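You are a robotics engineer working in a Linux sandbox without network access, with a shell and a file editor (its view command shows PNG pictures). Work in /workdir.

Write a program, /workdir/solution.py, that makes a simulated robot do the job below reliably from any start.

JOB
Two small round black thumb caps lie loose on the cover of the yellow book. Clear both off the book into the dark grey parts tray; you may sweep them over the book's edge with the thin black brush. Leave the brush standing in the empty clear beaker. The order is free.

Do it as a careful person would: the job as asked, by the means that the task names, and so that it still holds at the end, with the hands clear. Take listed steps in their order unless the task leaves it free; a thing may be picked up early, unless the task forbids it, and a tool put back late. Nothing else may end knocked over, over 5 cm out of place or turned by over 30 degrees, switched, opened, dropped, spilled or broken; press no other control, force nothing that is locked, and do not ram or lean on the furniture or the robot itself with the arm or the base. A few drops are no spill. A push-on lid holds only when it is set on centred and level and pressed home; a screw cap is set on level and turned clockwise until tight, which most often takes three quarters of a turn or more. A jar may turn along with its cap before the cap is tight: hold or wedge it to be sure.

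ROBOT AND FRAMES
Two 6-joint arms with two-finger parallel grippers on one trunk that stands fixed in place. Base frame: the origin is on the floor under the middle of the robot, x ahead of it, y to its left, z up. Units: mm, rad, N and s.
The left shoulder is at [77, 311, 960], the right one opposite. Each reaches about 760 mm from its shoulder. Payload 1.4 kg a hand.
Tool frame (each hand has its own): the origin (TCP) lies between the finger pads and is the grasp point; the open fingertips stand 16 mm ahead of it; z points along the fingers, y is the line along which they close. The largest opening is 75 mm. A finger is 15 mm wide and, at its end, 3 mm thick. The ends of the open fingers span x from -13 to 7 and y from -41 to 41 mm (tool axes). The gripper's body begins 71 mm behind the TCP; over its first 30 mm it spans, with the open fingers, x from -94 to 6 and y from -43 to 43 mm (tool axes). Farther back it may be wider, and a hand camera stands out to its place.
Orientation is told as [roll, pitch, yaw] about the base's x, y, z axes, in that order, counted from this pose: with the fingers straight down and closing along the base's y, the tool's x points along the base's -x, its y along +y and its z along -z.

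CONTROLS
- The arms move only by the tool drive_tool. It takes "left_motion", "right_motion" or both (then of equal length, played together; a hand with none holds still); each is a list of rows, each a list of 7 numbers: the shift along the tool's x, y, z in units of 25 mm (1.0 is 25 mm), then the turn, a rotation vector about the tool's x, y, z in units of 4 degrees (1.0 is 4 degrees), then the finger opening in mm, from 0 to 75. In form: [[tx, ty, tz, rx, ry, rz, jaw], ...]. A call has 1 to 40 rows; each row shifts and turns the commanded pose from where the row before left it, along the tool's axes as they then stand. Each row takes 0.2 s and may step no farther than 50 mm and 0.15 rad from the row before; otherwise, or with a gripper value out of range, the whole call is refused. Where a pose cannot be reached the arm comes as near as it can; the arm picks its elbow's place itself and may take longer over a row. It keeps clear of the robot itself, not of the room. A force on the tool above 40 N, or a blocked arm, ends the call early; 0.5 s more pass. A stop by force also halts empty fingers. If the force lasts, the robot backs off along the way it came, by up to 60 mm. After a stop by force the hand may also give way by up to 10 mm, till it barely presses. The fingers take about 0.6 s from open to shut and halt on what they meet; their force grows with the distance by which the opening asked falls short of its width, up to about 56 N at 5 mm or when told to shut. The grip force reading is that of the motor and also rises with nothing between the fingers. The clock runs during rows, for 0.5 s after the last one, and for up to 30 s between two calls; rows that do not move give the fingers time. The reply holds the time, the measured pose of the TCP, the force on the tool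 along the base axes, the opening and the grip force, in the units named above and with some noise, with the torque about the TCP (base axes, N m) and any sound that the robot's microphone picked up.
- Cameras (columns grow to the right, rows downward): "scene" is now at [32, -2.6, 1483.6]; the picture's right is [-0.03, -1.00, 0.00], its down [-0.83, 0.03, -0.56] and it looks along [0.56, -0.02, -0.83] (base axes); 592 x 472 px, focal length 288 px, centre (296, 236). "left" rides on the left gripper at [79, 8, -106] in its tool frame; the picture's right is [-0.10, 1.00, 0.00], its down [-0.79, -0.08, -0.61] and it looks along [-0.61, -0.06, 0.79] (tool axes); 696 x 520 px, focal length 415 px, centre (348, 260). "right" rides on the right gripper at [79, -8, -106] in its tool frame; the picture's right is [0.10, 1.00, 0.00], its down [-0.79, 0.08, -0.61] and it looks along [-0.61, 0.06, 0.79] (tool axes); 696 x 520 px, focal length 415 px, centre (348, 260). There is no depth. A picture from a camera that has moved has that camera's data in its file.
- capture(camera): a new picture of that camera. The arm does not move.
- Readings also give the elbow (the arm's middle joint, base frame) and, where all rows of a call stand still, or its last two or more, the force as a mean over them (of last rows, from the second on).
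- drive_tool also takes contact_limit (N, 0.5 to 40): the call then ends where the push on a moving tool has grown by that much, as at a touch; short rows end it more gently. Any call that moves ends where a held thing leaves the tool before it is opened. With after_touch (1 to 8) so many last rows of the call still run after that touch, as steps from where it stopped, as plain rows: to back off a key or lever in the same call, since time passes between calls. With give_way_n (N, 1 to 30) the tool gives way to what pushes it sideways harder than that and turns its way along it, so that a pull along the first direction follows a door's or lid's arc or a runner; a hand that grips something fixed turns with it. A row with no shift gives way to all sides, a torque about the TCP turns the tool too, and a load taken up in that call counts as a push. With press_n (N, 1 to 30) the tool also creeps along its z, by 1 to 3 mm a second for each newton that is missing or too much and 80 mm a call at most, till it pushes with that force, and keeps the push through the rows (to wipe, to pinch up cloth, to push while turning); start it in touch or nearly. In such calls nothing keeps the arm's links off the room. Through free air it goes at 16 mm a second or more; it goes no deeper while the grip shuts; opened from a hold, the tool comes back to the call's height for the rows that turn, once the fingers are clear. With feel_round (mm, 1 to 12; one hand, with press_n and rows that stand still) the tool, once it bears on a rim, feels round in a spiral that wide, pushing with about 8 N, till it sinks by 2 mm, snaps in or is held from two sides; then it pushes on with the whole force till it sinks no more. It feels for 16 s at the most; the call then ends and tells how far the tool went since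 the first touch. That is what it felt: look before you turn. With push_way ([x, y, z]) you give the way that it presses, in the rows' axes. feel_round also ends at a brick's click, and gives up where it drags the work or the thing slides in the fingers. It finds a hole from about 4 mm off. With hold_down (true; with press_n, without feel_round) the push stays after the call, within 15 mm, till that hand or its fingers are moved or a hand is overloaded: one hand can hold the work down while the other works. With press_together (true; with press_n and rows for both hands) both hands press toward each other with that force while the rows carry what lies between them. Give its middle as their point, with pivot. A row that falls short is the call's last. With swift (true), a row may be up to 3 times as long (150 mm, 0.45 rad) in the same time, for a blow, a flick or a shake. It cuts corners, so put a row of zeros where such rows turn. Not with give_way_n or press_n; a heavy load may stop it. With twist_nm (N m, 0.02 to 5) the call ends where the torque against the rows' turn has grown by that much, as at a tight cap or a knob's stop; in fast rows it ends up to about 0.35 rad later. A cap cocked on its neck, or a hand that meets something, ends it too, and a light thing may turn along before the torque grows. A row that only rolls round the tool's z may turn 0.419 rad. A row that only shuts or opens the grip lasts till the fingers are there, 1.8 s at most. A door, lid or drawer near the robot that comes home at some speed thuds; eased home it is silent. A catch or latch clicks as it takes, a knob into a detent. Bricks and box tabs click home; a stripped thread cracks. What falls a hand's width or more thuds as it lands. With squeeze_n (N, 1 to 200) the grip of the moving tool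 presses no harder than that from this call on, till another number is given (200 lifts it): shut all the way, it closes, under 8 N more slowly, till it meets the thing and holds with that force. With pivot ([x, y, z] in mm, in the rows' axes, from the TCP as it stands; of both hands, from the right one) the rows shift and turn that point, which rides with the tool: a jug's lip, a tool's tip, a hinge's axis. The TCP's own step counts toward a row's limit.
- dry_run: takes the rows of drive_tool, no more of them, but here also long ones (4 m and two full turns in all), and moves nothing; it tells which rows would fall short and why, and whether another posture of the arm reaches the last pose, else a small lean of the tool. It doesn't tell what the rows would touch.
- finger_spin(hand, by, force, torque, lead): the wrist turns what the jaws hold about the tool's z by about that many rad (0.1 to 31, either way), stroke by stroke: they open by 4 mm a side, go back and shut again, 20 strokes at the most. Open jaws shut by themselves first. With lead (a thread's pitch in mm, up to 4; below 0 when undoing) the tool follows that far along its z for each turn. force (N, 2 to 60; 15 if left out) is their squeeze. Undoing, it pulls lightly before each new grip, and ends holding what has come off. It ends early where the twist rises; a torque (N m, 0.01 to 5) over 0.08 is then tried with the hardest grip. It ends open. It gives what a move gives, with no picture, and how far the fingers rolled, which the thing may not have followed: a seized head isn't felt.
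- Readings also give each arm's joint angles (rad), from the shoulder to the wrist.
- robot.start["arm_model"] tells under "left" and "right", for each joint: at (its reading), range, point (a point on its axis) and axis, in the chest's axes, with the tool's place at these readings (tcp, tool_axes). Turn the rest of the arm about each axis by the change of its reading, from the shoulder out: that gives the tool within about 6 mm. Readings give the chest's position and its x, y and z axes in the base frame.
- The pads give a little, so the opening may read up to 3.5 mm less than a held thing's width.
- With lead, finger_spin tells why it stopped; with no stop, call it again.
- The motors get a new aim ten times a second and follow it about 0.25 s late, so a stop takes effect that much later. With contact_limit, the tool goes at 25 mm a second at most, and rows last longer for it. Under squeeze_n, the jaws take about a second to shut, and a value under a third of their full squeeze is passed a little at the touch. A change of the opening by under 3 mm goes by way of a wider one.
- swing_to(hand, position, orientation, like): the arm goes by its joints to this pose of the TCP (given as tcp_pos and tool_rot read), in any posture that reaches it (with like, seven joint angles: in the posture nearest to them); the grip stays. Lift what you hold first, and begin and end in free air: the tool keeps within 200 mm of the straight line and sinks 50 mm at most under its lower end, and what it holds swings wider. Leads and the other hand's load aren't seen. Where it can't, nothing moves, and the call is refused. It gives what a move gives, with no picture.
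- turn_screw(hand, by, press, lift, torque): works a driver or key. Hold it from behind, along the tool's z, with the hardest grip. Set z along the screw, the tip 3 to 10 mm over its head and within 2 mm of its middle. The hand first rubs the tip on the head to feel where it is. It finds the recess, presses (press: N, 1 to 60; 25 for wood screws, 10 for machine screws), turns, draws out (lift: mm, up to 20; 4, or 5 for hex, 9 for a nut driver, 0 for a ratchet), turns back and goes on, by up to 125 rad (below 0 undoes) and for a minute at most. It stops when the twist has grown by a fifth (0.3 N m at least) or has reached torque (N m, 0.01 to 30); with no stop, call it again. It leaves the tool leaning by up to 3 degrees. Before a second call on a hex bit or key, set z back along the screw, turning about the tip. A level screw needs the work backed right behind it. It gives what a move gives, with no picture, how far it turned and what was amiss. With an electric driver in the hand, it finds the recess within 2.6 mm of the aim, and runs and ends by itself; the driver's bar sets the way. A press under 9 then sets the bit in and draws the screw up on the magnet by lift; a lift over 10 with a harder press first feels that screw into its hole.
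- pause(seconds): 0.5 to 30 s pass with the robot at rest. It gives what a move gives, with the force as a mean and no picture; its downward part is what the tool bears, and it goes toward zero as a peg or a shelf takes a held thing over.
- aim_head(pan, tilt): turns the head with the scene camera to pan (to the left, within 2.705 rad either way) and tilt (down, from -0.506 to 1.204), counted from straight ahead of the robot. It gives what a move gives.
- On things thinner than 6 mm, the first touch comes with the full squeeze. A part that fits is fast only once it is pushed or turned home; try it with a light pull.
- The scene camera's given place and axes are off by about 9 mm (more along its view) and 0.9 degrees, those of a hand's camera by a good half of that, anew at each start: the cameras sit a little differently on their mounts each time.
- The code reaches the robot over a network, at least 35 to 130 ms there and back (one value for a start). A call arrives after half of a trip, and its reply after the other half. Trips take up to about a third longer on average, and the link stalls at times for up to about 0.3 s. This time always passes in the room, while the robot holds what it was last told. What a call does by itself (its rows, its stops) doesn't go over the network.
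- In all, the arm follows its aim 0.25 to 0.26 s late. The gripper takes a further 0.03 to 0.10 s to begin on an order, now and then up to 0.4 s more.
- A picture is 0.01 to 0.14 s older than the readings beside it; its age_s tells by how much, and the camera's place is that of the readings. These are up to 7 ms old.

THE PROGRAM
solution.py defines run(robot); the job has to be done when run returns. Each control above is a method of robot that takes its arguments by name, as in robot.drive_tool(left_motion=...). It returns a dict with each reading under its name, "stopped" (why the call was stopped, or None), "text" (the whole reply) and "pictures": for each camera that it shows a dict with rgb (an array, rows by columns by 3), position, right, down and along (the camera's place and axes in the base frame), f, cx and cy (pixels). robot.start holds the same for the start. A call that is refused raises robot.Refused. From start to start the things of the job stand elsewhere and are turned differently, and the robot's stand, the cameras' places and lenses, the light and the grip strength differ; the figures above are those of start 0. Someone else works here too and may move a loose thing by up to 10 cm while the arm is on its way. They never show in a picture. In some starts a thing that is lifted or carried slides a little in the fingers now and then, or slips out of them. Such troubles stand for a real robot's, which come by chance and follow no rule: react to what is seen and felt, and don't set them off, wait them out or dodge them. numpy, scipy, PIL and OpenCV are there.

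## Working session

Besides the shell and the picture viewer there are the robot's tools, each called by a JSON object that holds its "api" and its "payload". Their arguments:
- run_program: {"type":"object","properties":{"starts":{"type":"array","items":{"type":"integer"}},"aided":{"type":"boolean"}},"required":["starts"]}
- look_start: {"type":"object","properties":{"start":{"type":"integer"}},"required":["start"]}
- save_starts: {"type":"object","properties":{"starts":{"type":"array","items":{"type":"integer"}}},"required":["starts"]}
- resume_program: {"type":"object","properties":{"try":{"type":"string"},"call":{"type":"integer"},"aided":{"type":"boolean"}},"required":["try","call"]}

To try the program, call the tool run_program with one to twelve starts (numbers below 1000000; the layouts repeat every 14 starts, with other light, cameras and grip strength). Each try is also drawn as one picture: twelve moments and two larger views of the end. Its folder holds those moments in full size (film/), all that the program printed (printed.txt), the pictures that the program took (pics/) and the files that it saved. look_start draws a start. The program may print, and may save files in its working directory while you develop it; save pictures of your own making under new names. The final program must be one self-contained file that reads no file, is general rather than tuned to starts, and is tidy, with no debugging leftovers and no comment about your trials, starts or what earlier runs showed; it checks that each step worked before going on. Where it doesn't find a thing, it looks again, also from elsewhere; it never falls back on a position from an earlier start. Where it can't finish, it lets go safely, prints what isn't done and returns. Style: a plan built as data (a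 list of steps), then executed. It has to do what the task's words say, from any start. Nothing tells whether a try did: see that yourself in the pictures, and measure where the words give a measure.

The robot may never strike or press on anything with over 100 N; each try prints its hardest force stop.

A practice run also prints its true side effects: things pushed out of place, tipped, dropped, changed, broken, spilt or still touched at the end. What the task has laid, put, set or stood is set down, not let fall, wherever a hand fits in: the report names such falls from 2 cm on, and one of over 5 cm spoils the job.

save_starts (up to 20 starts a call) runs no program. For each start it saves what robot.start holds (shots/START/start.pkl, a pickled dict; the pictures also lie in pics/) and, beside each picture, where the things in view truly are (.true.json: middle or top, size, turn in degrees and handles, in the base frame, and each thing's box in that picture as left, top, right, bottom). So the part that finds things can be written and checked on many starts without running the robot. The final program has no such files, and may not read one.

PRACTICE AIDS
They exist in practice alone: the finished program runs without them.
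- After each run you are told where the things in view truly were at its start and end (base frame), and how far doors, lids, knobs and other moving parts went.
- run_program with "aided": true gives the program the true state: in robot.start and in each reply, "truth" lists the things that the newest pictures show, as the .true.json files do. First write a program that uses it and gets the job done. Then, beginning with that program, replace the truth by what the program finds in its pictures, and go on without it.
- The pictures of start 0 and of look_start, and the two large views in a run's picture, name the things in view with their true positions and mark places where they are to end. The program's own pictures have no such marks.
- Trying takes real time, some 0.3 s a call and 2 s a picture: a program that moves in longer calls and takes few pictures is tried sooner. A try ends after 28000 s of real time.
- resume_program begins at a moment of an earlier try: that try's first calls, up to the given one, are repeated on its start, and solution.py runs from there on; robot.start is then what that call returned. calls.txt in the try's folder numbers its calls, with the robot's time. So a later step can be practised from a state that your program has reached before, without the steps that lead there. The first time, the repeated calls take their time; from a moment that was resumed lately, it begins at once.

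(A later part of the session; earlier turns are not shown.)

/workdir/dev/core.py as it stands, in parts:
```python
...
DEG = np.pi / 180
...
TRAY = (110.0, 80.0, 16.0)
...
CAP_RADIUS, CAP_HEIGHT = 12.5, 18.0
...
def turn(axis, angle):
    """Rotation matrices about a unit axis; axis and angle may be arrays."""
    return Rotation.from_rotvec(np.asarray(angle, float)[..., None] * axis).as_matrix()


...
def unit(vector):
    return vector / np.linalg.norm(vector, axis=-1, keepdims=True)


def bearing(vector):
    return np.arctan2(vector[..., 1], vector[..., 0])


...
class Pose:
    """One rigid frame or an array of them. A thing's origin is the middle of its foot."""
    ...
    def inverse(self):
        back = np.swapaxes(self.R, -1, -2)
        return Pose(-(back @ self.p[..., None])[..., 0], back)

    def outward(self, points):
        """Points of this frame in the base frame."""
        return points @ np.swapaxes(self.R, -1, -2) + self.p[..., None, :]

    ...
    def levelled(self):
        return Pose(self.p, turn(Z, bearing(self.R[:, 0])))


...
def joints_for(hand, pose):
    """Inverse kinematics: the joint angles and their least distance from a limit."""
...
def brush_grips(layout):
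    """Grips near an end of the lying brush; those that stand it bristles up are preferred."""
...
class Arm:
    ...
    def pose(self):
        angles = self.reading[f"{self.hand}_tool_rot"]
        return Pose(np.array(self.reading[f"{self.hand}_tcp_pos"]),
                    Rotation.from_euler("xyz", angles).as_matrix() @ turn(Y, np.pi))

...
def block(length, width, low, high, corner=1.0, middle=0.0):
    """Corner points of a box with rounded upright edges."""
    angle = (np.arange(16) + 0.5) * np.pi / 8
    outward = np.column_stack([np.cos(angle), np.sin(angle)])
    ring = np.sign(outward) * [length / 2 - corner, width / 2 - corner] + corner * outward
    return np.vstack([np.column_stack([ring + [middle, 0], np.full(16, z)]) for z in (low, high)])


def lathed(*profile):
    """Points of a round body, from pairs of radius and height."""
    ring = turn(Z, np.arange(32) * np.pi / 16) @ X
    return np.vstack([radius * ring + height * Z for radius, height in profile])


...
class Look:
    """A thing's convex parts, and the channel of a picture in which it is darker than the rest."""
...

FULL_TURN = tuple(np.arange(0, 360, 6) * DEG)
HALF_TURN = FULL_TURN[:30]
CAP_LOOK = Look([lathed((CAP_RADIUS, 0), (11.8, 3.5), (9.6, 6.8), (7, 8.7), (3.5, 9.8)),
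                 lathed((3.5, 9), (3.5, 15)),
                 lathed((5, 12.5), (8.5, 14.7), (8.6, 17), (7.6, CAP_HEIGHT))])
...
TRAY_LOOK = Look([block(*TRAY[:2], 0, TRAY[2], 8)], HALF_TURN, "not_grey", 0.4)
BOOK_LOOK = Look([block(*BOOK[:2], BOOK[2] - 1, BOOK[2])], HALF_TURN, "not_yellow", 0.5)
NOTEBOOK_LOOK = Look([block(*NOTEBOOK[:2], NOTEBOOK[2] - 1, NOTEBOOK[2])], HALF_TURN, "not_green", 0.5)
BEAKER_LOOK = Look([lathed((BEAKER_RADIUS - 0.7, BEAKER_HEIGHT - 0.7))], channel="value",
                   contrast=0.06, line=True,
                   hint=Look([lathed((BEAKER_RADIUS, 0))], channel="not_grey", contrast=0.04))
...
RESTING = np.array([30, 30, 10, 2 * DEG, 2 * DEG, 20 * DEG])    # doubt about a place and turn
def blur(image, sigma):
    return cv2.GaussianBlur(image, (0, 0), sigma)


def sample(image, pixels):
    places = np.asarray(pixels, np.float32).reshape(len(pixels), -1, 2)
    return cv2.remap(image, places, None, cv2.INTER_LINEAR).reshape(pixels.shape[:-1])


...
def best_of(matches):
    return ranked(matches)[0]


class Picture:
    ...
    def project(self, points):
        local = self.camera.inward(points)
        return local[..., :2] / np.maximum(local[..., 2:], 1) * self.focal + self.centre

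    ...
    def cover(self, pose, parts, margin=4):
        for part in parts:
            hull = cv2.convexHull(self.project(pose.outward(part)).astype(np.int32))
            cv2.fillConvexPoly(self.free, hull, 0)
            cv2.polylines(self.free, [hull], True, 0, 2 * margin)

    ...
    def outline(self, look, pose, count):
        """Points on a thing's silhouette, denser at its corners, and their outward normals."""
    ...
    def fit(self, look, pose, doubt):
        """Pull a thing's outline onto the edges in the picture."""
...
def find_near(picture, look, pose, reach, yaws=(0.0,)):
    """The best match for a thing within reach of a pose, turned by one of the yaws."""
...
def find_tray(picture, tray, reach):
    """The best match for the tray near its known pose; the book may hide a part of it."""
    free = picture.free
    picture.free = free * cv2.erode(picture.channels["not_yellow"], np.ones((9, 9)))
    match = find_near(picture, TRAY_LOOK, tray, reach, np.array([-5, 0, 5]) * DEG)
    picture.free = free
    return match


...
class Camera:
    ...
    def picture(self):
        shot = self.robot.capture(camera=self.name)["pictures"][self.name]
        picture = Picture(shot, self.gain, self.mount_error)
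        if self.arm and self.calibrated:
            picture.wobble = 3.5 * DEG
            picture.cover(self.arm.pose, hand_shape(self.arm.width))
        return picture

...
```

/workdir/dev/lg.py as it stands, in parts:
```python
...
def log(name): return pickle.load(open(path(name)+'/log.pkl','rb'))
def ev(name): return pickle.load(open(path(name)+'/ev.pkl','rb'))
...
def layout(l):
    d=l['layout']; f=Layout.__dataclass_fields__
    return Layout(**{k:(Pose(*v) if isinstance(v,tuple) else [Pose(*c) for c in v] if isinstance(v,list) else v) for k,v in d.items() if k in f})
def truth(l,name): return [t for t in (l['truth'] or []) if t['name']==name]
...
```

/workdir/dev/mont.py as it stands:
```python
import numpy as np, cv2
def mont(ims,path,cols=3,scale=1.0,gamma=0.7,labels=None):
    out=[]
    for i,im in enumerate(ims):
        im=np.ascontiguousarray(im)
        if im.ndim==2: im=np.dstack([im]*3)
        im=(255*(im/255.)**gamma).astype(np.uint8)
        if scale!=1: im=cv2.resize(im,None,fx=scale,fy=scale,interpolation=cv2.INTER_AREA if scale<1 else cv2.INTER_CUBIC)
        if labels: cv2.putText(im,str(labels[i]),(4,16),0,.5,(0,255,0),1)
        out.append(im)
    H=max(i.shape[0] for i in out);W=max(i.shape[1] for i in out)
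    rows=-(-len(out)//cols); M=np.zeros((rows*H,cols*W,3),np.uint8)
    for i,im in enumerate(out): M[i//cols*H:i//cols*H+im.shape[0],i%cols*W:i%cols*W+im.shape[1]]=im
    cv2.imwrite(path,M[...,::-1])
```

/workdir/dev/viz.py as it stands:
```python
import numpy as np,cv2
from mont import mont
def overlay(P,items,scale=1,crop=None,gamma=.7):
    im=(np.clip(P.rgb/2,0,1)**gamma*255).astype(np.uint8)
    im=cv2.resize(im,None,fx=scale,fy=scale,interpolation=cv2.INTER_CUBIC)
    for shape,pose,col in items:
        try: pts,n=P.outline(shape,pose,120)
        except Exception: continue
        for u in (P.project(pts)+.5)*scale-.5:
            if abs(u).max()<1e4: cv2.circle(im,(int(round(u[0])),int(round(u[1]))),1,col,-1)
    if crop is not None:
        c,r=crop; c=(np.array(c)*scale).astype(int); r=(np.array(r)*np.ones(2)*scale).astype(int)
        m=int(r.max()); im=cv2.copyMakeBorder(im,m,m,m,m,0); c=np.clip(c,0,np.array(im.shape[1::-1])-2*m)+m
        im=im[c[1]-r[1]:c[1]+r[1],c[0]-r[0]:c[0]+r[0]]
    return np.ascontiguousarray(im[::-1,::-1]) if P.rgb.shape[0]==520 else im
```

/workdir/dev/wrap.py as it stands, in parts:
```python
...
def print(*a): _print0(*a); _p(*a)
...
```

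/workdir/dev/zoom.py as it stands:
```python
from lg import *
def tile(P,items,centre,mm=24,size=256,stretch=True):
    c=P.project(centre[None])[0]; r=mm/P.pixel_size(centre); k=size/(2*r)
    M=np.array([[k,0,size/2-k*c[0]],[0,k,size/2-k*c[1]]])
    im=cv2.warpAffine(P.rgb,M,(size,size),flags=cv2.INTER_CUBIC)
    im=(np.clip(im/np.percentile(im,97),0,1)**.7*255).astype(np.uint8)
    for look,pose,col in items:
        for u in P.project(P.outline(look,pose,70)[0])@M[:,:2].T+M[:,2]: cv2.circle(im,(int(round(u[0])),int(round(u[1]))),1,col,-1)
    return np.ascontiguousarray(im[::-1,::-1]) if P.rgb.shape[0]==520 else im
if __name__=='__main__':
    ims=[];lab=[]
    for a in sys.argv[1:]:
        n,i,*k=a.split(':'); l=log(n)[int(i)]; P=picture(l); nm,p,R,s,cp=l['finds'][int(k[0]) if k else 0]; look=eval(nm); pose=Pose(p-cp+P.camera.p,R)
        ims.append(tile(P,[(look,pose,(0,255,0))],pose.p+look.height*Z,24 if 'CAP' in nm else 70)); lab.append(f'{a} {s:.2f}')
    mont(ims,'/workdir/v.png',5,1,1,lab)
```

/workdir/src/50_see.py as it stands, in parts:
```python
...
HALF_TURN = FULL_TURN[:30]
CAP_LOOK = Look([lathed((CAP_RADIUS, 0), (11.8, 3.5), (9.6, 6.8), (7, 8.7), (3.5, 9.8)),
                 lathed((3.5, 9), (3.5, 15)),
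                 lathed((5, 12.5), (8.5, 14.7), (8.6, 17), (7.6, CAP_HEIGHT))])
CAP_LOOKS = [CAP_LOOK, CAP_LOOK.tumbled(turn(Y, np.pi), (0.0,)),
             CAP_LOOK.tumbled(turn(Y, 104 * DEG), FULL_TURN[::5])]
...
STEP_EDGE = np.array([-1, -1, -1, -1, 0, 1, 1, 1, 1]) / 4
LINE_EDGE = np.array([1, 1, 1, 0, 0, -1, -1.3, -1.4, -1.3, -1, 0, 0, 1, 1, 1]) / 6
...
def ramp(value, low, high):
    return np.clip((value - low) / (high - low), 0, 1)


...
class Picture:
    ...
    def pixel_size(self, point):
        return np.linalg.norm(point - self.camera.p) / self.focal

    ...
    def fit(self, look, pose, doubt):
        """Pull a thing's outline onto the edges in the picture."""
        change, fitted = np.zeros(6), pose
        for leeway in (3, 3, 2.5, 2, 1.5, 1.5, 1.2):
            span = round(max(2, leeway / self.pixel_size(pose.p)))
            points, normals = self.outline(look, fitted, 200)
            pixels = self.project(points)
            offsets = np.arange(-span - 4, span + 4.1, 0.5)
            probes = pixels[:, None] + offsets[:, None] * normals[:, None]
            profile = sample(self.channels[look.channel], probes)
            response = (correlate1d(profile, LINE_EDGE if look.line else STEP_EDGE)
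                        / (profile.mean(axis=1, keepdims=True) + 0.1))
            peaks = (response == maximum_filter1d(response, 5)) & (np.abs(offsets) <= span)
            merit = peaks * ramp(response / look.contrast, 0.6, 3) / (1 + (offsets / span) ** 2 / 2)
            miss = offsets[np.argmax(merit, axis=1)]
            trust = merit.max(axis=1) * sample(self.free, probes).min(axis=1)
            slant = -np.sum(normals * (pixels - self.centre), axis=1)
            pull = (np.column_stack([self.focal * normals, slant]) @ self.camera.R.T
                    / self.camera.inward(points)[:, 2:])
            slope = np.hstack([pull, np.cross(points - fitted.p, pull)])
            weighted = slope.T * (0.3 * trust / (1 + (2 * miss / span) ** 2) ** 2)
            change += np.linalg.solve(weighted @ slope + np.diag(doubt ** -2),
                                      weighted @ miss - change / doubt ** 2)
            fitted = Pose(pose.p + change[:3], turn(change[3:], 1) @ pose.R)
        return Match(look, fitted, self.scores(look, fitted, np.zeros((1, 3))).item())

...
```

```bash
cd /workdir && ./py - <<'E'
from zoom import *
ims=[]
for i in (6,9,10,14):
    l=log('0')[i]; P=picture(l); nm,p,R,s,cp=l['finds'][0]; pose=Pose(p,R)
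    ims.append(tile(P,[(CAP_LOOK,pose,(0,255,0))],p+9*Z,17,320))
for i in (6,9,10,14):
    l=log('0')[i]; P=picture(l); nm,p,R,s,cp=l['finds'][0]; pose=Pose(p,R)
    P.rgb=np.dstack([P.channels['not_black']]*3).clip(0,.8)
    m=P.fit(CAP_LOOK,pose,RESTING); m2=P.fit(CAP_LOOK,m.pose,RESTING); print(p,m.pose.p,m2.pose.p,s,m.score,m2.score,R[:,2]*100)
    ims.append(tile(P,[(CAP_LOOK,m2.pose,(0,255,0))],p+9*Z,17,320))
mont(ims,'/workdir/v.png',4,1,1)
E
```

```text
[622.9 138.7 792. ] [624.2 138.3 791.7] [625.1 138.  791.6] 0.7377294301986694 0.715944766998291 0.6842057108879089 [ 4.4 -4.2 99.8]
[680.3 139.4 791.3] [680.2 139.5 791.3] [680.  139.6 791.3] 0.8009047508239746 0.8328511118888855 0.7969641089439392 [-6.1  2.1 99.8]
[677.4 139.9 791.6] [676.7 140.6 791.8] [676.4 140.8 791.8] 0.5919048190116882 0.5762892961502075 0.5719807147979736 [-0.1 -6.2 99.8]
[693.9 102.4 790.8] [691.3 103.4 791.7] [689.7 104.  792.1] 0.5579151511192322 0.5271628499031067 0.553621768951416 [-3.5  1.  99.9]
```

View /workdir/v.png

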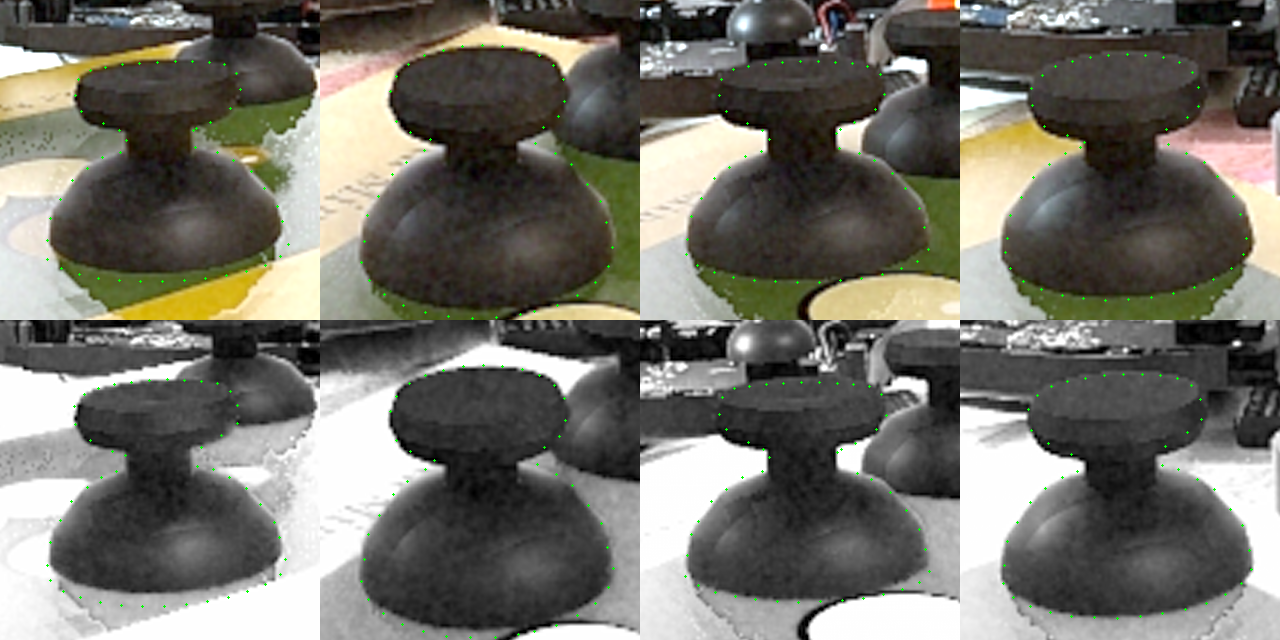

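```bash
cd /workdir && cat > dev/t_prof.py <<'E'
from zoom import *
from scipy.optimize import least_squares
data=[]
for n in ('011_start0','012_start0','012_start1','012_start3','012_start6'):
    for i,l in enumerate(log(n)):
        if l['tag']=='take_cap' and l['finds'][0][3]>.55 and l['finds'][0][0]=='CAP_LOOK':
            P=picture(l); pose=Pose(*l['finds'][0][1:3])
            for _ in range(3): pose=P.fit(CAP_LOOK,pose,np.r_[[30]*3,[.15]*3]).pose
            pts,nr=P.outline(CAP_LOOK,pose,200); px=P.project(pts); off=np.arange(-8,8.1,.25)
            pr=sample(P.channels['not_black'],px[:,None]+off[:,None]*nr[:,None])
            g=np.gradient(pr,axis=1); g=correlate1d(g,np.ones(7)); g[:,np.abs(off)>4]=0
            k=g.argmax(1); ok=(g.max(1)>.08)&(pr[:,:12].max(1)<.45)&(pr[:,-16:].min(1)>.5)
            data.append((f'{n}:{i}',P,pose,(px+off[k][:,None]*nr)[ok]))
def look(q): return Look([lathed((q[0],0),(12.5,q[1]),(q[2],3.5),(q[3],6.5),(q[4],8.5),(3.5,q[5])),lathed((q[6],9),(q[6],15)),lathed((5,q[7]),(q[8],q[9]),(q[10],q[11]),(7.6,q[12]))])
q0=np.array([12.3,.7,11.8,9.8,7.2,9.8,3.5,12.5,8.5,14.7,8.6,17,18])
def res1(lk,P,pose,e,x):
    pose=Pose(pose.p+x[:3],turn(x[3:]/20,1)@pose.R)
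    d=[(np.c_[e,np.ones(len(e))]@ConvexHull(P.project(pose.outward(p))).equations.T).max(1) for p in lk.parts]
    return np.r_[np.min(d,0),x[3:]*.1]
def res(x):
    lk=look(x[:13]); return np.concatenate([res1(lk,P,pose,e,x[13+6*i:19+6*i]) for i,(n,P,pose,e) in enumerate(data)]+[(x[:13]-q0)*.5])
from scipy.sparse import lil_matrix
x0=np.r_[q0,np.zeros(6*len(data))]; M=lil_matrix((len(res(x0)),len(x0))); M[:,:13]=1; k=0
for i,d in enumerate(data): M[k:k+len(d[3])+3,13+6*i:19+6*i]=1; k+=len(d[3])+3
r=least_squares(res,x0,loss='cauchy',f_scale=.4,jac_sparsity=M,diff_step=None,max_nfev=40)
np.set_printoptions(precision=2); print(r.x[:13],np.median(abs(res(x0))),np.median(abs(r.fun)))
for i,(n,P,pose,e) in enumerate(data):
    x=r.x[13+6*i:19+6*i]; p=Pose(pose.p+x[:3],turn(x[3:]/20,1)@pose.R); l=log(n.split(':')[0])[int(n.split(':')[1])]
    tr=min([np.array(t['centre']) for t in truth(l,'thumb cap')],key=lambda t:np.linalg.norm(t-p.p)); c=p.p+9*p.R[:,2]
    print(n,len(e),'%.1f'%((c-tr)@unit(c-P.camera.p)),p.R[:2,2]/DEG)
E
time ./py dev/t_prof.py
```

```text
[12.47  0.81 11.94  9.53  7.39  9.89  3.58 12.35  8.89 14.66  8.44 17.11 17.98] 0.26085477608376095 0.1956346933311437
011_start0:5 88 -5.9 [-3.59  0.35]
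011_start0:6 65 -4.4 [-2.36 -0.1 ]
011_start0:9 83 -3.0 [ 0.53 -0.66]
011_start0:10 53 -2.0 [ 2.11 -0.96]
012_start0:5 84 -2.2 [ 0.31 -0.95]
012_start0:6 65 -4.9 [-1.13 -0.08]
012_start0:9 39 -2.0 [-2.6   0.16]
012_start0:10 53 -4.0 [ 0.82 -4.62]
012_start0:13 106 -2.7 [ 0.69 -0.51]
012_start0:14 55 -2.0 [ 2.15 -0.82]
012_start1:5 117 1.9 [3.73 1.92]
012_start1:6 118 1.6 [4.71 1.89]
012_start1:12 64 0.9 [3.91 1.95]
012_start1:13 76 1.5 [4.57 1.82]
012_start3:5 105 -3.1 [-1.18  2.22]
012_start3:6 118 -2.6 [-0.93  2.43]
012_start3:9 99 -3.4 [-1.76  2.49]
012_start3:10 71 -3.0 [-1.21  2.47]
012_start6:5 89 -2.4 [2.11 1.14]
012_start6:6 103 -1.7 [2.2  1.03]
012_start6:11 65 -3.6 [0.08 1.73]
012_start6:16 95 -2.9 [0.07 1.71]
012_start6:17 76 -3.0 [0.99 1.42]
real	0m14.790s
user	0m13.350s
sys	0m1.594s
```

```bash
cd /workdir && ./py dev/tr.py 3 11 36; ./py dev/tr.py 6 7 50;  ./py dev/tr.py 1 | grep -A32 -m1 take_brush
```

```text
11 #36 set_cap_in l <598,37,813 630,19,764> T.76(632,14,775)
   [79s #39] release
12 #44 caps_in_tr l <597,31,764 630,19,764> T.74(645,5,774) c.79(619,18,788) c.79(622,15,785) c.50(587,30,787) c.55(593,26,781) c2.51(692,-22,769)
13 #47 caps_in_tr r <597,31,764 630,19,764> T.73(646,42,764) c.64(584,8,789) c.91(620,-3,787) c.76(601,19,774)
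   -> True
14 #50 survey s <> G.86(660,-93,751) b.87(526,-208,728) Bk.88 T.84(639,38,748) N.26
15 #52 take_brush r <517,-214,758^0> b0.89(522,-216,753)
16 #54 take_brush r <517,-214,758^0> b0.46(528,-218,746)
   Setback on the way to 'brush standing in the beaker': the fingers missed
   [135s #63] recover
17 #67 survey s <> G.85(660,-94,751) b.85(551,-291,727) Bk.88 T.84(640,38,747) N.26
18 #69 take_brush r <541,-295,758^0> b0.90(544,-302,754)
19 #71 take_brush r <541,-295,758^0> b0.44(551,-296,751)
   Setback on the way to 'brush standing in the beaker': the right arm cannot reach
   [157s #71] recover
20 #75 survey s <> G.79(678,-93,733) b.88(552,-290,727) Bk.90 T.88(638,39,748) N.28
21 #77 take_brush r <541,-295,758^0> b0.89(544,-302,753)
22 #79 take_brush r <541,-295,758^0> b0.40(543,-290,763)
   width 8.7 right tool [ 580.2 -318.4  770.2] tilt 10 cost 3.4
23 #90 stand_brus l <683,-99,944^80>
24 #92 sight_brus s <683,-99,944^80> b0.54(699,-85,930) G.67(675,-93,736)
25 #94 sight_brus s <683,-99,944^80> b0.56(690,-86,934) G.71(671,-96,737)
26 #95 sight_brus l <683,-99,944^80> b0.69(696,-110,969) G.56(677,-123,776)
   -> [array([12.7,  1.4,  1.1]), array([11.5,  2.2,  0.8])]
27 #99 sight_brus s <664,-101,836^80> b0.60(662,-84,840) G.19(689,-92,714)
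28 #101 sight_brus s <664,-101,836^80> b0.69(670,-88,825) G.23(711,-102,688)
29 #102 sight_brus l <664,-101,836^80> b0.79(676,-109,862) G.47(678,-124,776)
   -> [array([15.6, -2.8,  1.5]), array([13.1,  0.5,  1.1])]
   [227s #103] release
30 #110 survey s <> G.63(677,-92,734) b.75(768,-89,728) Bk.90 T.87(638,38,748) N.29
31 #112 take_brush r <677,-96,821^68> b0.37(675,-107,780) b1.38(787,-87,780) b2.41(801,-66,777) b3.45(782,-97,776)
   Setback on the way to 'brush standing in the beaker': the brush is not where it was
   [251s #112] recover
32 #115 survey s <> G.66(676,-92,734) b.75(768,-89,728) Bk.90 T.87(638,39,748) N.29
33 #117 take_brush r <677,-96,821^68> b0.41(666,-123,782) b1.43(804,-52,777) b2.41(785,-89,778) b3.38(784,-83,775)
   Setback on the way to 'brush standing in the beaker': the brush is not where it was
   [270s #117] recover
34 #120 survey s <> G.60(640,-90,768) b.73(776,-96,728) Bk.88 T.85(636,36,745) N.25
35 #122 take_brush r <677,-96,821^68> b0.41(785,-88,784) b1.49(795,-70,779) b2.48(809,-61,777) b3.54(784,-90,776)
   Setback on the way to 'brush standing in the beaker': the brush is not where it was
   [291s #122] recover
36 #125 survey s <> G.56(640,-91,768) b.74(776,-96,729) Bk.88 T.85(636,36,745) N.26
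7 #21 set_cap_in l <591,87,812^4 610,208,785> T.59(637,68,760)
   [52s #24] release
8 #29 caps_in_tr l <654,59,764 610,208,785> T.78(633,72,762) c.90(611,201,784) c2.53(643,65,797) c2.50(664,49,754)
9 #32 caps_in_tr r <654,59,764 610,208,785> T.68(657,94,748) c.82(593,193,787) c2.63(649,45,754)
10 #34 caps_in_tr r <654,59,764 610,208,785> T.69(666,102,731) c.82(595,202,786) c.57(651,45,764) c.81(618,230,761) c.58(656,48,759)
11 #37 take_cap l <654,59,764 558,164,785> c.67(558,164,790)
   Setback on the way to 'both thumb caps in the tray': the cap is not where it was
   [86s #37] recover
12 #41 survey s <> G.79(672,-262,725) b.87(504,-136,729) Bk.91 T.83(630,76,745) N.24
13 #43 caps_in_tr l <654,59,764 553,159,785> T.77(637,66,756) c.90(528,163,795) c.51(608,78,799) c2.52(625,71,796)
14 #46 caps_in_tr r <654,59,764 553,159,785> T.68(644,90,750) c.92(520,142,797) c2.50(627,84,788) c2.53(625,48,766)
15 #48 caps_in_tr r <654,59,764 553,159,785> T.71(650,96,741) c.91(516,141,800) c.60(646,56,758) c.91(526,152,788) c.61(654,60,750)
16 #51 take_cap l <654,59,764 553,159,785> c.88(550,157,787) c.66(540,160,797)
17 #54 take_cap l <654,59,764 553,159,785> c.90(551,160,788)
   width 17.0 left tool [546.1 161.8 812.3] tilt 28 cost 0.2
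18 #60 set_cap_in l <654,59,764 605,82,812^4> T.64(634,70,761)
   [161s #64] release
19 #69 caps_in_tr l <654,59,764 621,70,764> T.78(638,67,755) c.67(607,78,785) c.62(615,72,775)
20 #72 caps_in_tr r <654,59,764 621,70,764> T.66(642,90,753) c.92(613,52,773) c.51(665,50,758) c2.56(657,48,754)
21 #74 caps_in_tr r <654,59,764 621,70,764> T.68(654,95,743) c.93(601,49,780) c.94(603,49,778) c.57(658,52,756) c.63(666,56,749)
   -> True
22 #77 survey s <> G.76(669,-261,727) b.87(504,-136,729) Bk.91 T.83(631,76,744) N.24
23 #79 take_brush r <506,-134,758^0> b0.92(505,-133,749)
24 #81 take_brush r <506,-134,758^0> b0.69(510,-127,749)
   width 12.8 right tool [ 502.  -181.4  763.4] tilt 45 cost 0.9
25 #91 stand_brus l <658,-225,945^109>
26 #93 sight_brus s <658,-225,945^109> b0.55(655,-216,935) G.73(675,-258,725)
27 #95 sight_brus s <658,-225,945^109> b0.53(619,-203,969) G.74(654,-251,744)
28 #96 sight_brus l <658,-225,945^109> b0.44(662,-218,945) G.54(664,-263,759)
   -> [array([21.3, 45. ,  0.5]), array([15.7, 28.9,  0.5])]
29 #100 sight_brus s <653,-264,839^109> b0.60(615,-240,868) G.48(677,-257,723)
30 #102 sight_brus s <653,-264,839^109> b0.60(630,-248,847) G.50(668,-256,730)
31 #103 sight_brus l <653,-264,839^109> b0.55(653,-262,848) G.33(680,-279,743)
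   -> [array([18.3, 43.2,  0. ]), array([12.8, 27.3,  0. ])]
   [260s #104] release
32 #111 survey s <> G.45(652,-254,746) b.56(816,-286,727) Bk.90 T.84(632,77,742) N.26
33 #113 brush_in_b s <657,-265,815^116> G.52(697,-270,697) st.70(673,-247,748)
34 #115 brush_in_b r <657,-265,815^116> G.64(675,-253,745) st.46(682,-247,758)
35 #118 brush_in_b l <657,-265,815^116> G.54(668,-267,756) st.90(689,-262,757)
   -> True
36 #120 caps_in_tr l <654,59,764 621,70,764> T.78(639,67,755) c.62(587,82,788) c.61(596,77,777) c2.54(618,74,802)
37 #123 caps_in_tr r <654,59,764 621,70,764> T.67(640,88,754) c.90(596,59,775) c2.51(625,49,765)
38 #125 caps_in_tr r <654,59,764 621,70,764> T.70(658,97,740) c.93(580,52,785) c.92(582,53,783) c.60(640,57,758) c.57(637,55,761)
   -> True
   Done: cameras calibrated
   Done: both thumb caps in the tray
   Done: brush standing in the beaker
   Done: hands clear
50 #150 take_brush r <532,-89,758^0> b0.82(530,-80,756)
51 #152 take_brush r <532,-89,758^0> b0.86(522,-88,759)
   width 12.6 right tool [ 471.2 -111.5  768.7] tilt 40 cost 0.5
52 #162 stand_brus l <622,-264,934^94>
53 #164 sight_brus s <622,-264,934^94> b0.50(630,-260,920) G.68(607,-248,772)
54 #166 sight_brus s <622,-264,934^94> b0.63(632,-272,918) G.60(613,-258,767)
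55 #167 sight_brus l <622,-264,934^94> b0.47(639,-248,919) G.23(654,-262,733)
   -> [array([-10.8,   3.7,  -1.1]), array([-9.1,  6.3, -1.1])]
56 #171 sight_brus s <639,-267,826^94> b0.53(614,-251,848) G.63(608,-249,771)
57 #173 sight_brus s <639,-267,825^94> b0.59(597,-250,867) G.51(610,-258,771)
58 #174 sight_brus l <639,-267,825^94> b0.60(650,-253,812) G.29(653,-257,734)
   -> [array([-12.1,   3. ,  -1. ]), array([-9.9,  5.7, -1. ])]
   [516s #175] release
59 #182 survey s <> G.28(618,-238,770) b.51(833,-306,727) Bk.94 T.77(625,97,746) N.28
60 #184 survey r <> G.38(621,-250,765) b.67(822,480,742)
61 #187 survey l <> G.21(723,-123,768)
62 #190 survey s <> G.29(604,-240,788)
63 #192 survey s <> G.41(610,-248,771)
64 #194 survey s <> G.21(619,-253,776)
   Setback on the way to 'brush standing in the beaker': no beaker in sight
   [579s #194] recover
65 #196 survey s <> G.29(596,-233,791) b.53(694,-281,730) Bk.94 T.79(625,97,747) N.28
66 #198 survey r <> G.44(655,-245,746) b.66(825,477,744)
67 #201 take_brush l <632,-276,815^115> b0.29(804,474,776) b1.28(780,463,758) b2.32(814,412,742) b3.29(845,524,715)
   Setback on the way to 'brush standing in the beaker': the brush is not where it was
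   [617s #201] recover
68 #204 survey r <> G.42(622,-249,764) b.64(822,480,742) Bk.56 T.61(633,122,752) N.16
69 #207 brush_in_b s <632,-276,815^115> G.38(611,-256,770) st.67(593,-236,823)
70 #209 brush_in_b r <632,-276,815^115> G.56(645,-246,749) st.68(676,-240,741)
71 #212 brush_in_b l <632,-276,815^115> G.26(634,-239,746)
   -> True
72 #214 caps_in_tr l <667,70,764 664,74,782> T.42(630,87,752)
   Setback on the way to 'both thumb caps in the tray': the tray is not where it wasException ignored on flushing sys.stdout:
BrokenPipeError: [Errno 32] Broken pipe
```

```bash
cd /workdir && cat > dev/t_sb.py <<'E'
from zoom import *
ims=[];lab=[]
for a in sys.argv[1:]:
    n,i=a.split(':'); l=log(n)[int(i)]; P=picture(l); items=[(eval(nm),Pose(p,R),(0,255,0)) for nm,p,R,s,cp in l['finds'] if nm]
    g=[it for it in items if it[0] is BEAKER_LOOK]
    ims.append(tile(P,items,(g[0][1].p if g else layout(l).beaker.p)+(130 if 'sight' in l['tag'] or 'stand' in l['tag'] else 70)*Z,150,320)); lab.append(a+' '+' '.join('%.2f'%f[3] for f in l['finds']))
mont(ims,'/workdir/v.png',4,1,1,lab)
E
./py dev/t_sb.py 0:23 3:25 6:27 1:54 0:24 3:26 6:28 1:55; ./py - <<'E'
from lg import *
for e in ev('3'):
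    if 53<e['n']<65 or 79<e['n']<86: print(e['n'],'%.1f'%e['t'],e['hand'],e['rows'],e['pos'],e['force'],e['width'],e['where'][-4:-1])
E
```

```text
55 122.0 right 4 [559.5, -247.5, 806.9] [-10.4, 0.3, -1.2] 36.0 ['take_brush', 'slide', 'follow']
56 124.6 right 10 [559.6, -248.4, 769.8] [5.0, 0.6, -0.5] 36.0 ['settle', 'slide', 'follow']
57 126.2 right 5 [565.2, -248.7, 777.0] [12.2, 0.2, -1.6] 36.0 ['settle', 'slide', 'follow']
58 127.4 right 3 [563.1, -248.4, 782.3] [7.3, 1.1, 1.1] 36.0 ['settle', 'slide', 'follow']
59 129.3 right 6 [562.3, -248.6, 773.7] [-5.4, 0.1, 1.0] 36.0 ['settle', 'slide', 'follow']
60 130.5 right 3 [561.8, -248.8, 774.8] [-6.8, -0.4, -0.3] 36.0 ['settle', 'slide', 'follow']
61 132.7 right 8 [560.9, -247.4, 765.2] [-10.6, -1.0, 3.4] 36.0 ['take_brush', 'slide', 'follow']
62 133.9 right 2 [563.2, -248.2, 765.4] [-2.2, 0.4, 5.2] 0.0 ['take_brush', 'grasp', 'set_fingers']
63 135.2 right 2 [569.0, -243.9, 766.0] [1.2, 1.1, 5.0] 24.8 ['take_brush', 'grasp', 'set_fingers']
64 139.4 right 18 [279.3, -449.3, 1000.9] [2.8, -0.7, 1.5] 25.0 ['park', 'travel', 'follow']
80 181.8 right 2 [581.9, -318.2, 832.2] [-10.3, 1.0, -0.5] 36.0 ['take_brush', 'slide', 'follow']
81 185.0 right 13 [578.8, -318.7, 793.5] [-11.9, 0.5, 0.6] 36.0 ['settle', 'slide', 'follow']
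82 187.2 right 8 [580.3, -318.7, 771.8] [4.4, 0.4, 1.1] 36.0 ['take_brush', 'slide', 'follow']
83 188.5 right 2 [580.2, -318.4, 770.2] [1.7, 0.3, 1.0] 8.8 ['take_brush', 'grasp', 'set_fingers']
84 191.5 right 12 [584.3, -318.2, 813.0] [-6.6, 0.7, -0.3] 8.7 ['grasp', 'slide', 'follow']
85 200.2 right 40 [673.5, -97.4, 1000.6] [5.4, 0.9, -0.1] 8.7 ['stand_brush_in_beaker', 'travel', 'follow']
```

View /workdir/v.png

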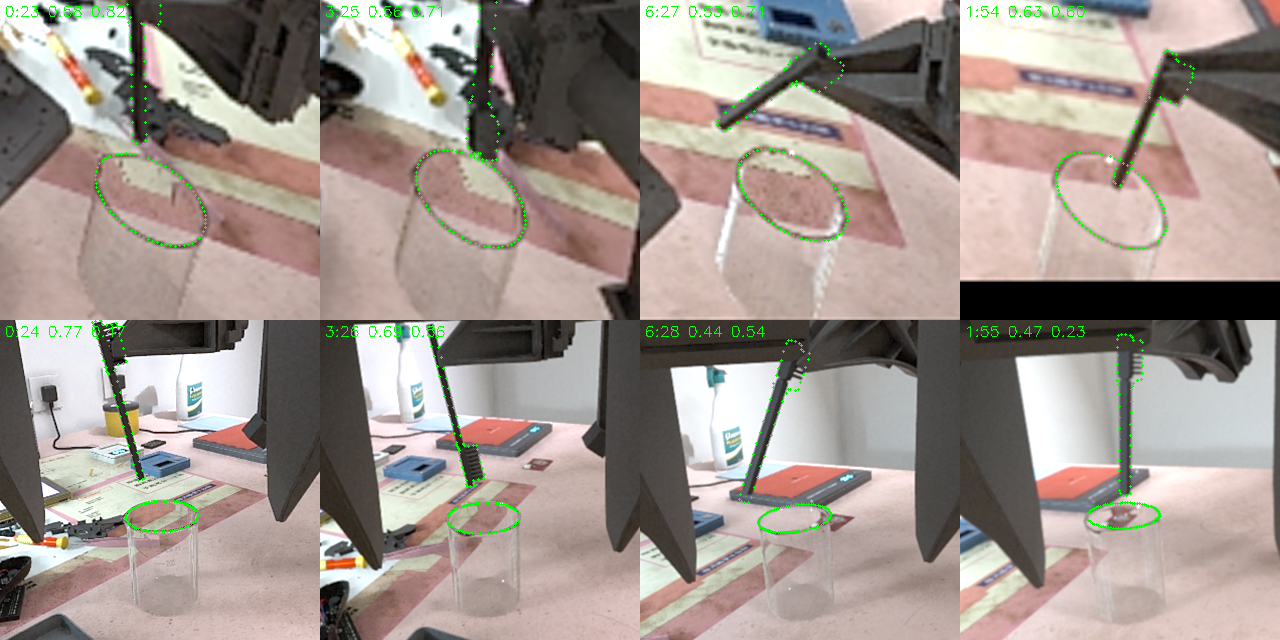

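```bash
cd /workdir && ./py - <<'E'
from lg import *
np.set_printoptions(precision=2)
l=log('3')[19]; L=layout(l); gs=sorted(brush_grips(L),key=lambda g:g.cost)
for g in gs[:6]: print(g.hand,'%.1f'%g.cost,g.tool.p,g.tool.R[:,2],joints_for(g.hand,g.tool))
g=gs[0]; near=Pose(*l['finds'][0][1:3]); tool=near.levelled()@g.thing.inverse()@g.tool
print(bearing(near.R[:,0])/DEG,bearing(g.thing.R[:,0])/DEG,truth(l,'antistatic brush'),joints_for(g.hand,tool))
for n,i in (('3',16),('3',22),('0',20),('6',24),('1',51),('011_start0',45)):
    l=log(n)[i]; print(n,i,'yaw near %.1f first %.1f'%(bearing(l['finds'][0][2][:,0])/DEG,bearing(layout(l).brush.R[:,0])/DEG),truth(l,'antistatic brush')[0]['yaw'])
E
./py dev/zoom.py 3:16 3:19 3:22 0:20 6:24
```

```text
right 3.0 [ 572.43 -309.43  766.8 ] [ 0.14 -0.1  -0.98] (array([-0.03,  1.2 ,  0.8 ,  1.01,  1.67,  0.6 ]), np.float64(0.4065993868214808))
right 3.6 [ 571.68 -308.87  767.01] [ 0.21 -0.15 -0.97] (array([-0.02,  1.09,  1.01,  0.83,  1.72,  0.61]), np.float64(0.6211911245435419))
right 3.6 [ 491.95 -249.4   766.55] [ 0.46 -0.34 -0.82] (array([0.22, 0.65, 1.92, 0.14, 2.02, 0.76]), np.float64(0.9206256332307285))
right 3.7 [ 490.77 -248.52  765.56] [ 0.57 -0.42 -0.71] (array([ 0.28,  0.64,  2.06, -0.1 ,  2.17,  0.75]), np.float64(0.7738514421233638))
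right 3.8 [ 491.34 -248.94  766.11] [ 0.52 -0.38 -0.77] (array([0.25, 0.64, 1.99, 0.02, 2.09, 0.76]), np.float64(0.8477865567879146))
right 4.6 [ 492.6  -249.88  766.86] [ 0.4  -0.3  -0.87] (array([0.19, 0.68, 1.84, 0.25, 1.95, 0.76]), np.float64(0.9918871671019616))
142.09985839782257 143.28151323721258 [{'name': 'antistatic brush', 'centre': [541.0, -295.0, 758.0], 'size': [138.0, 14.0, 17.0], 'yaw': 144.0, 'tilt': 0, 'foot_top_z': [750.0, 767.0]}] (array([-0.06,  1.33,  0.51,  1.15,  1.67,  0.59]), np.float64(0.1239245602976281))
3 16 yaw near 138.4 first 139.1 140.0
3 22 yaw near 142.1 first 143.1 144.0
0 20 yaw near -64.5 first -64.6 -63.0
6 24 yaw near -102.5 first -101.3 -105.0
1 51 yaw near -154.9 first -155.3 -157.0
011_start0 45 yaw near -64.7 first -64.7 -63.0
```

```bash
cd /workdir && ./py dev/lg.py 3 16 19 22 least=0.1 cols=3 scale=0.6
```

```text
(no output)
```

View /workdir/v.png

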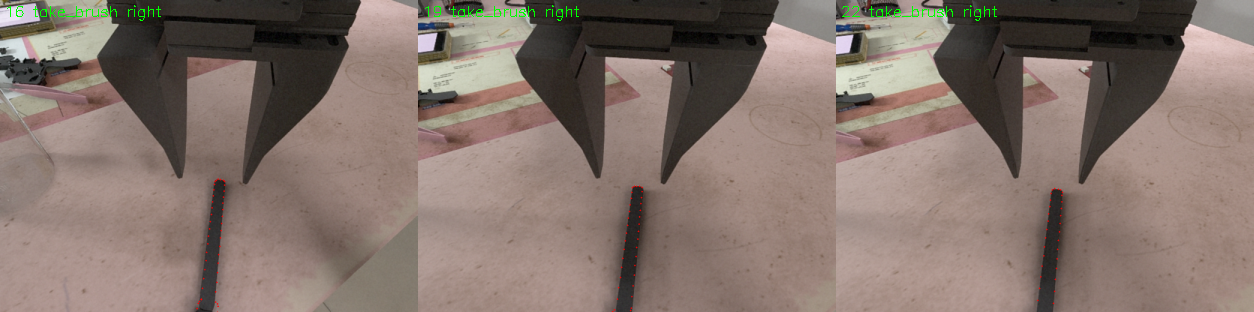

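```bash
cd /workdir && python3 - <<'E'
p='src/50_see.py'; s=open(p).read()
a=s.index('CAP_LOOK = Look('); b=s.index('CAP_LOOKS =')
s=s[:a]+'''CAP_LOOK = Look([lathed((CAP_RADIUS, 0), (12, 3.4), (9.6, 6.5), (7.4, 8.5), (3.5, 9.9)),
                 lathed((3.5, 9), (3.5, 15)),
                 lathed((5, 12.4), (8.9, 14.7), (8.5, 17), (7.6, CAP_HEIGHT))])
'''+s[b:]
old=s[s.index('        for leeway in'):s.index('            miss = offsets[np.argmax')]
new='''        for leeway in np.linspace(3, 1.2, 10):
            span = round(max(2, leeway / self.pixel_size(pose.p)))
            points, normals = self.outline(look, fitted, 200)
            pixels = self.project(points)
            offsets = np.arange(-span - 4, span + 4.1, 0.5)
            probes = pixels[:, None] + offsets[:, None] * normals[:, None]
            profile = sample(self.channels[look.channel], probes) + 0.1
            response = correlate1d(profile, LINE_EDGE if look.line else STEP_EDGE)
            peaks = (response == maximum_filter1d(response, 5)) & (np.abs(offsets) <= span)
            clearness = response / correlate1d(profile, np.abs(STEP_EDGE)) / look.contrast
            darkness = profile.min(axis=1, keepdims=True) / -maximum_filter1d(-profile, 9)
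            merit = peaks * ramp(clearness, 0.3, 1.5) * darkness / (1 + (offsets / span) ** 2 / 2)
'''
s=s.replace(old,new)
s=s.replace("(0.3 * trust / (1","(trust / (1")
open(p,'w').write(s)
E
./mk; cat > dev/t_fit.py <<'E'
from zoom import *
ref={}
for n in sys.argv[1:]:
    out=[]
    for i,l in enumerate(log(n)):
        if l['tag']=='take_cap' and l['finds'][0][3]>.5 and l['finds'][0][0]=='CAP_LOOK':
            P=picture(l); p0=l['finds'][0][1]; tr=min([np.array(t['centre']) for t in truth(l,'thumb cap')],key=lambda t:np.linalg.norm(t-p0)); ds=[]
            for k in range(4):
                m=find_near(P,CAP_LOOK,Pose(p0+np.random.RandomState(k).randn(3)*2),8); c=m.pose.p+9*m.pose.R[:,2]; ds.append((c-tr)@unit(c-P.camera.p))
            out.append('%d: %.1f±%.1f (%.2f)'%(i,np.mean(ds),np.std(ds),m.score))
    print(n,*out)
E
./py dev/t_fit.py 011_start0 012_start0 012_start1 012_start3 012_start6
```

```text
011_start0 5: -1.7±0.2 (0.77) 6: -0.2±0.2 (0.73) 9: -2.5±0.0 (0.92) 10: -0.9±0.2 (0.60)
012_start0 5: -1.5±0.2 (0.76) 6: -0.3±0.2 (0.76) 9: -1.3±0.0 (0.83) 10: -1.6±0.1 (0.60) 13: -2.4±0.2 (0.94) 14: -1.0±0.2 (0.59)
012_start1 5: 2.3±0.0 (0.94) 6: 2.6±0.0 (0.93) 12: 0.8±0.0 (0.87) 13: 2.0±0.2 (0.82)
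012_start3 5: -2.8±0.0 (0.90) 6: -2.4±0.1 (0.89) 9: -3.8±0.0 (0.92) 10: -2.9±0.1 (0.87)
012_start6 5: -2.3±0.1 (0.93) 6: -1.6±0.2 (0.91) 11: -2.8±0.1 (0.68) 16: -2.8±0.0 (0.89) 17: -2.9±0.0 (0.91)
```

```bash
cd /workdir && cat > dev/t_tray.py <<'E'
from zoom import *
ims=[];lab=[]
for a in sys.argv[1:]:
    n,i=a.split(':'); l=log(n)[int(i)]; P=picture(l); L=layout(l)
    if l['grip']:
        h,t,c=l['grip']; P.cover(P.tool@Pose(*t).inverse()@Pose(*c),CAP_LOOK.parts,8)
    m=find_tray(P,L.tray,30 if l['grip'] else 50); tr=np.r_[truth(l,'grey parts tray')[0]['top'][:2],763]
    d=(m.pose.p-tr)@unit(tr-P.camera.p)
    ims.append(tile(P,[(TRAY_LOOK,m.pose,(0,255,0))],m.pose.p+8*Z,78)); lab.append(f'{a[-8:]} {m.score:.2f} d{d:.0f}')
mont(ims,'/workdir/v.png',5,1,1,lab)
E
./py dev/t_tray.py 0:11 0:15 1:7 1:14 3:11 6:7 6:18 1:8 1:9 0:16 0:17 3:12 3:13 6:8 6:9
```

```text
(no output)
```

View /workdir/v.png

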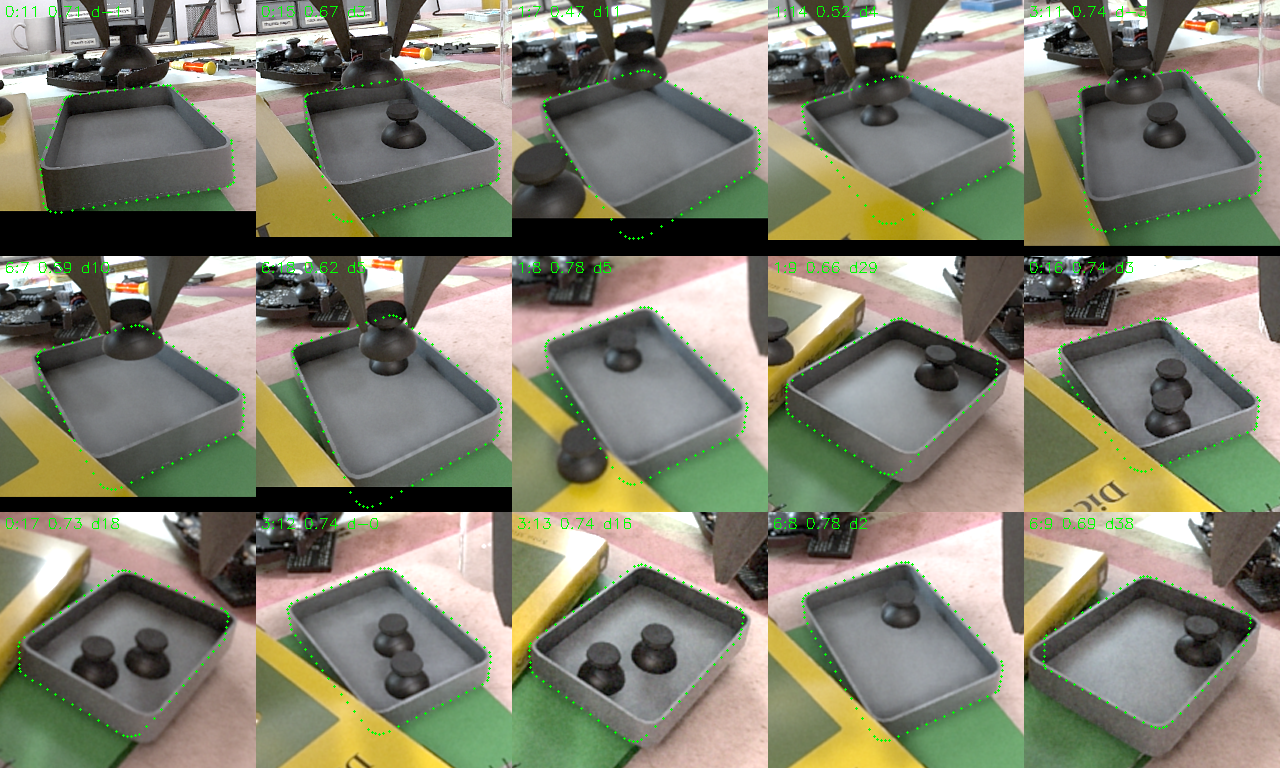

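```bash
cd /workdir && ./py - <<'E'
from zoom import *
np.set_printoptions(precision=2)
for n,i in (('1',9),('0',17),('3',13),('6',9)):
    l=log(n)[i]; P=picture(l); p,R=l['finds'][0][1:3]; T=Pose(p,R)
    pts=T.outward(np.array([[x,-40,z] for z in (14,6,-1,-4,-8,-14,-22,-35) for x in (-10,0,10,20)],float))
    c=np.array([sample(blur(ch,1),P.project(pts)) for ch in cv2.split(P.rgb)]).reshape(3,-1,4).mean(2)
    print(n,'r',c[0],'r-b',c[0]-c[2],'g-b',c[1]-c[2])
E
```

```text
1 r [0.33 0.38 0.45 0.44 0.43 0.43 0.35 0.61] r-b [-0.   -0.01  0.06  0.09  0.09  0.09  0.12  0.18] g-b [-0.   -0.    0.02  0.02  0.03  0.03  0.04  0.05]
0 r [0.33 0.37 0.4  0.38 0.39 0.36 0.34 0.5 ] r-b [0.   0.01 0.06 0.08 0.09 0.1  0.13 0.16] g-b [-0.   -0.    0.02  0.02  0.02  0.03  0.04  0.04]
3 r [0.42 0.47 0.45 0.44 0.44 0.39 0.4  0.6 ] r-b [-0.02 -0.01  0.07  0.09  0.09  0.1   0.13  0.17] g-b [-0.   -0.01  0.02  0.02  0.02  0.03  0.04  0.05]
6 r [0.14 0.31 0.5  0.48 0.48 0.46 0.35 0.59] r-b [-0.    0.    0.07  0.1   0.1   0.1   0.12  0.17] g-b [0.   0.   0.02 0.03 0.03 0.03 0.04 0.05]
```

```bash
cd /workdir && python3 - <<'E'
p='src/50_see.py'; s=open(p).read()
s=s.replace('''FULL_TURN = tuple(np.arange(0, 360, 6) * DEG)''','''FULL_TURN = tuple(np.arange(-90, 270, 6) * DEG)''')
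s=s.replace('''BOOK_LOOK = Look(''','''# A side wall that faces the bare table takes on its colour; the rim and the near wall stay grey.
TRAY_LOOKS = [TRAY_LOOK, replace(TRAY_LOOK, parts=[
    block(*TRAY[:2], TRAY[2] - 1, TRAY[2], 8), block(16, TRAY[1], 0, TRAY[2], 7.9, 8 - TRAY[0] / 2)])]
BOOK_LOOK = Look(''',1)
open(p,'w').write(s)
p='src/60_find.py'; s=open(p).read()
s=s.replace('''    match = find_near(picture, TRAY_LOOK, tray, reach, np.array([-5, 0, 5]) * DEG)
''','''    match = best_of(find_near(picture, look, tray, reach, np.array([-5, 0, 5]) * DEG)
                    for look in TRAY_LOOKS)
''')
open(p,'w').write(s)
E
./mk; grep -n "TRAY_LOOKS = " -B2 -A4 dev/core.py | cut -c1-60; ./py dev/t_tray.py 1:7 1:14 6:7 6:18 1:10 1:9 0:17 3:13 6:9 6:21
```

```text
570-TRAY_LOOK = Look([block(*TRAY[:2], 0, TRAY[2], 8)], HALF
571-# A side wall that faces the bare table takes on its col
572:TRAY_LOOKS = [TRAY_LOOK, replace(TRAY_LOOK, parts=[
573-    block(*TRAY[:2], TRAY[2] - 1, TRAY[2], 8), block(16,
574-BOOK_LOOK = Look([block(*BOOK[:2], BOOK[2] - 1, BOOK[2])
575-NOTEBOOK_LOOK = Look([block(*NOTEBOOK[:2], NOTEBOOK[2] -
576-BEAKER_LOOK = Look([lathed((BEAKER_RADIUS - 0.7, BEAKER_
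```

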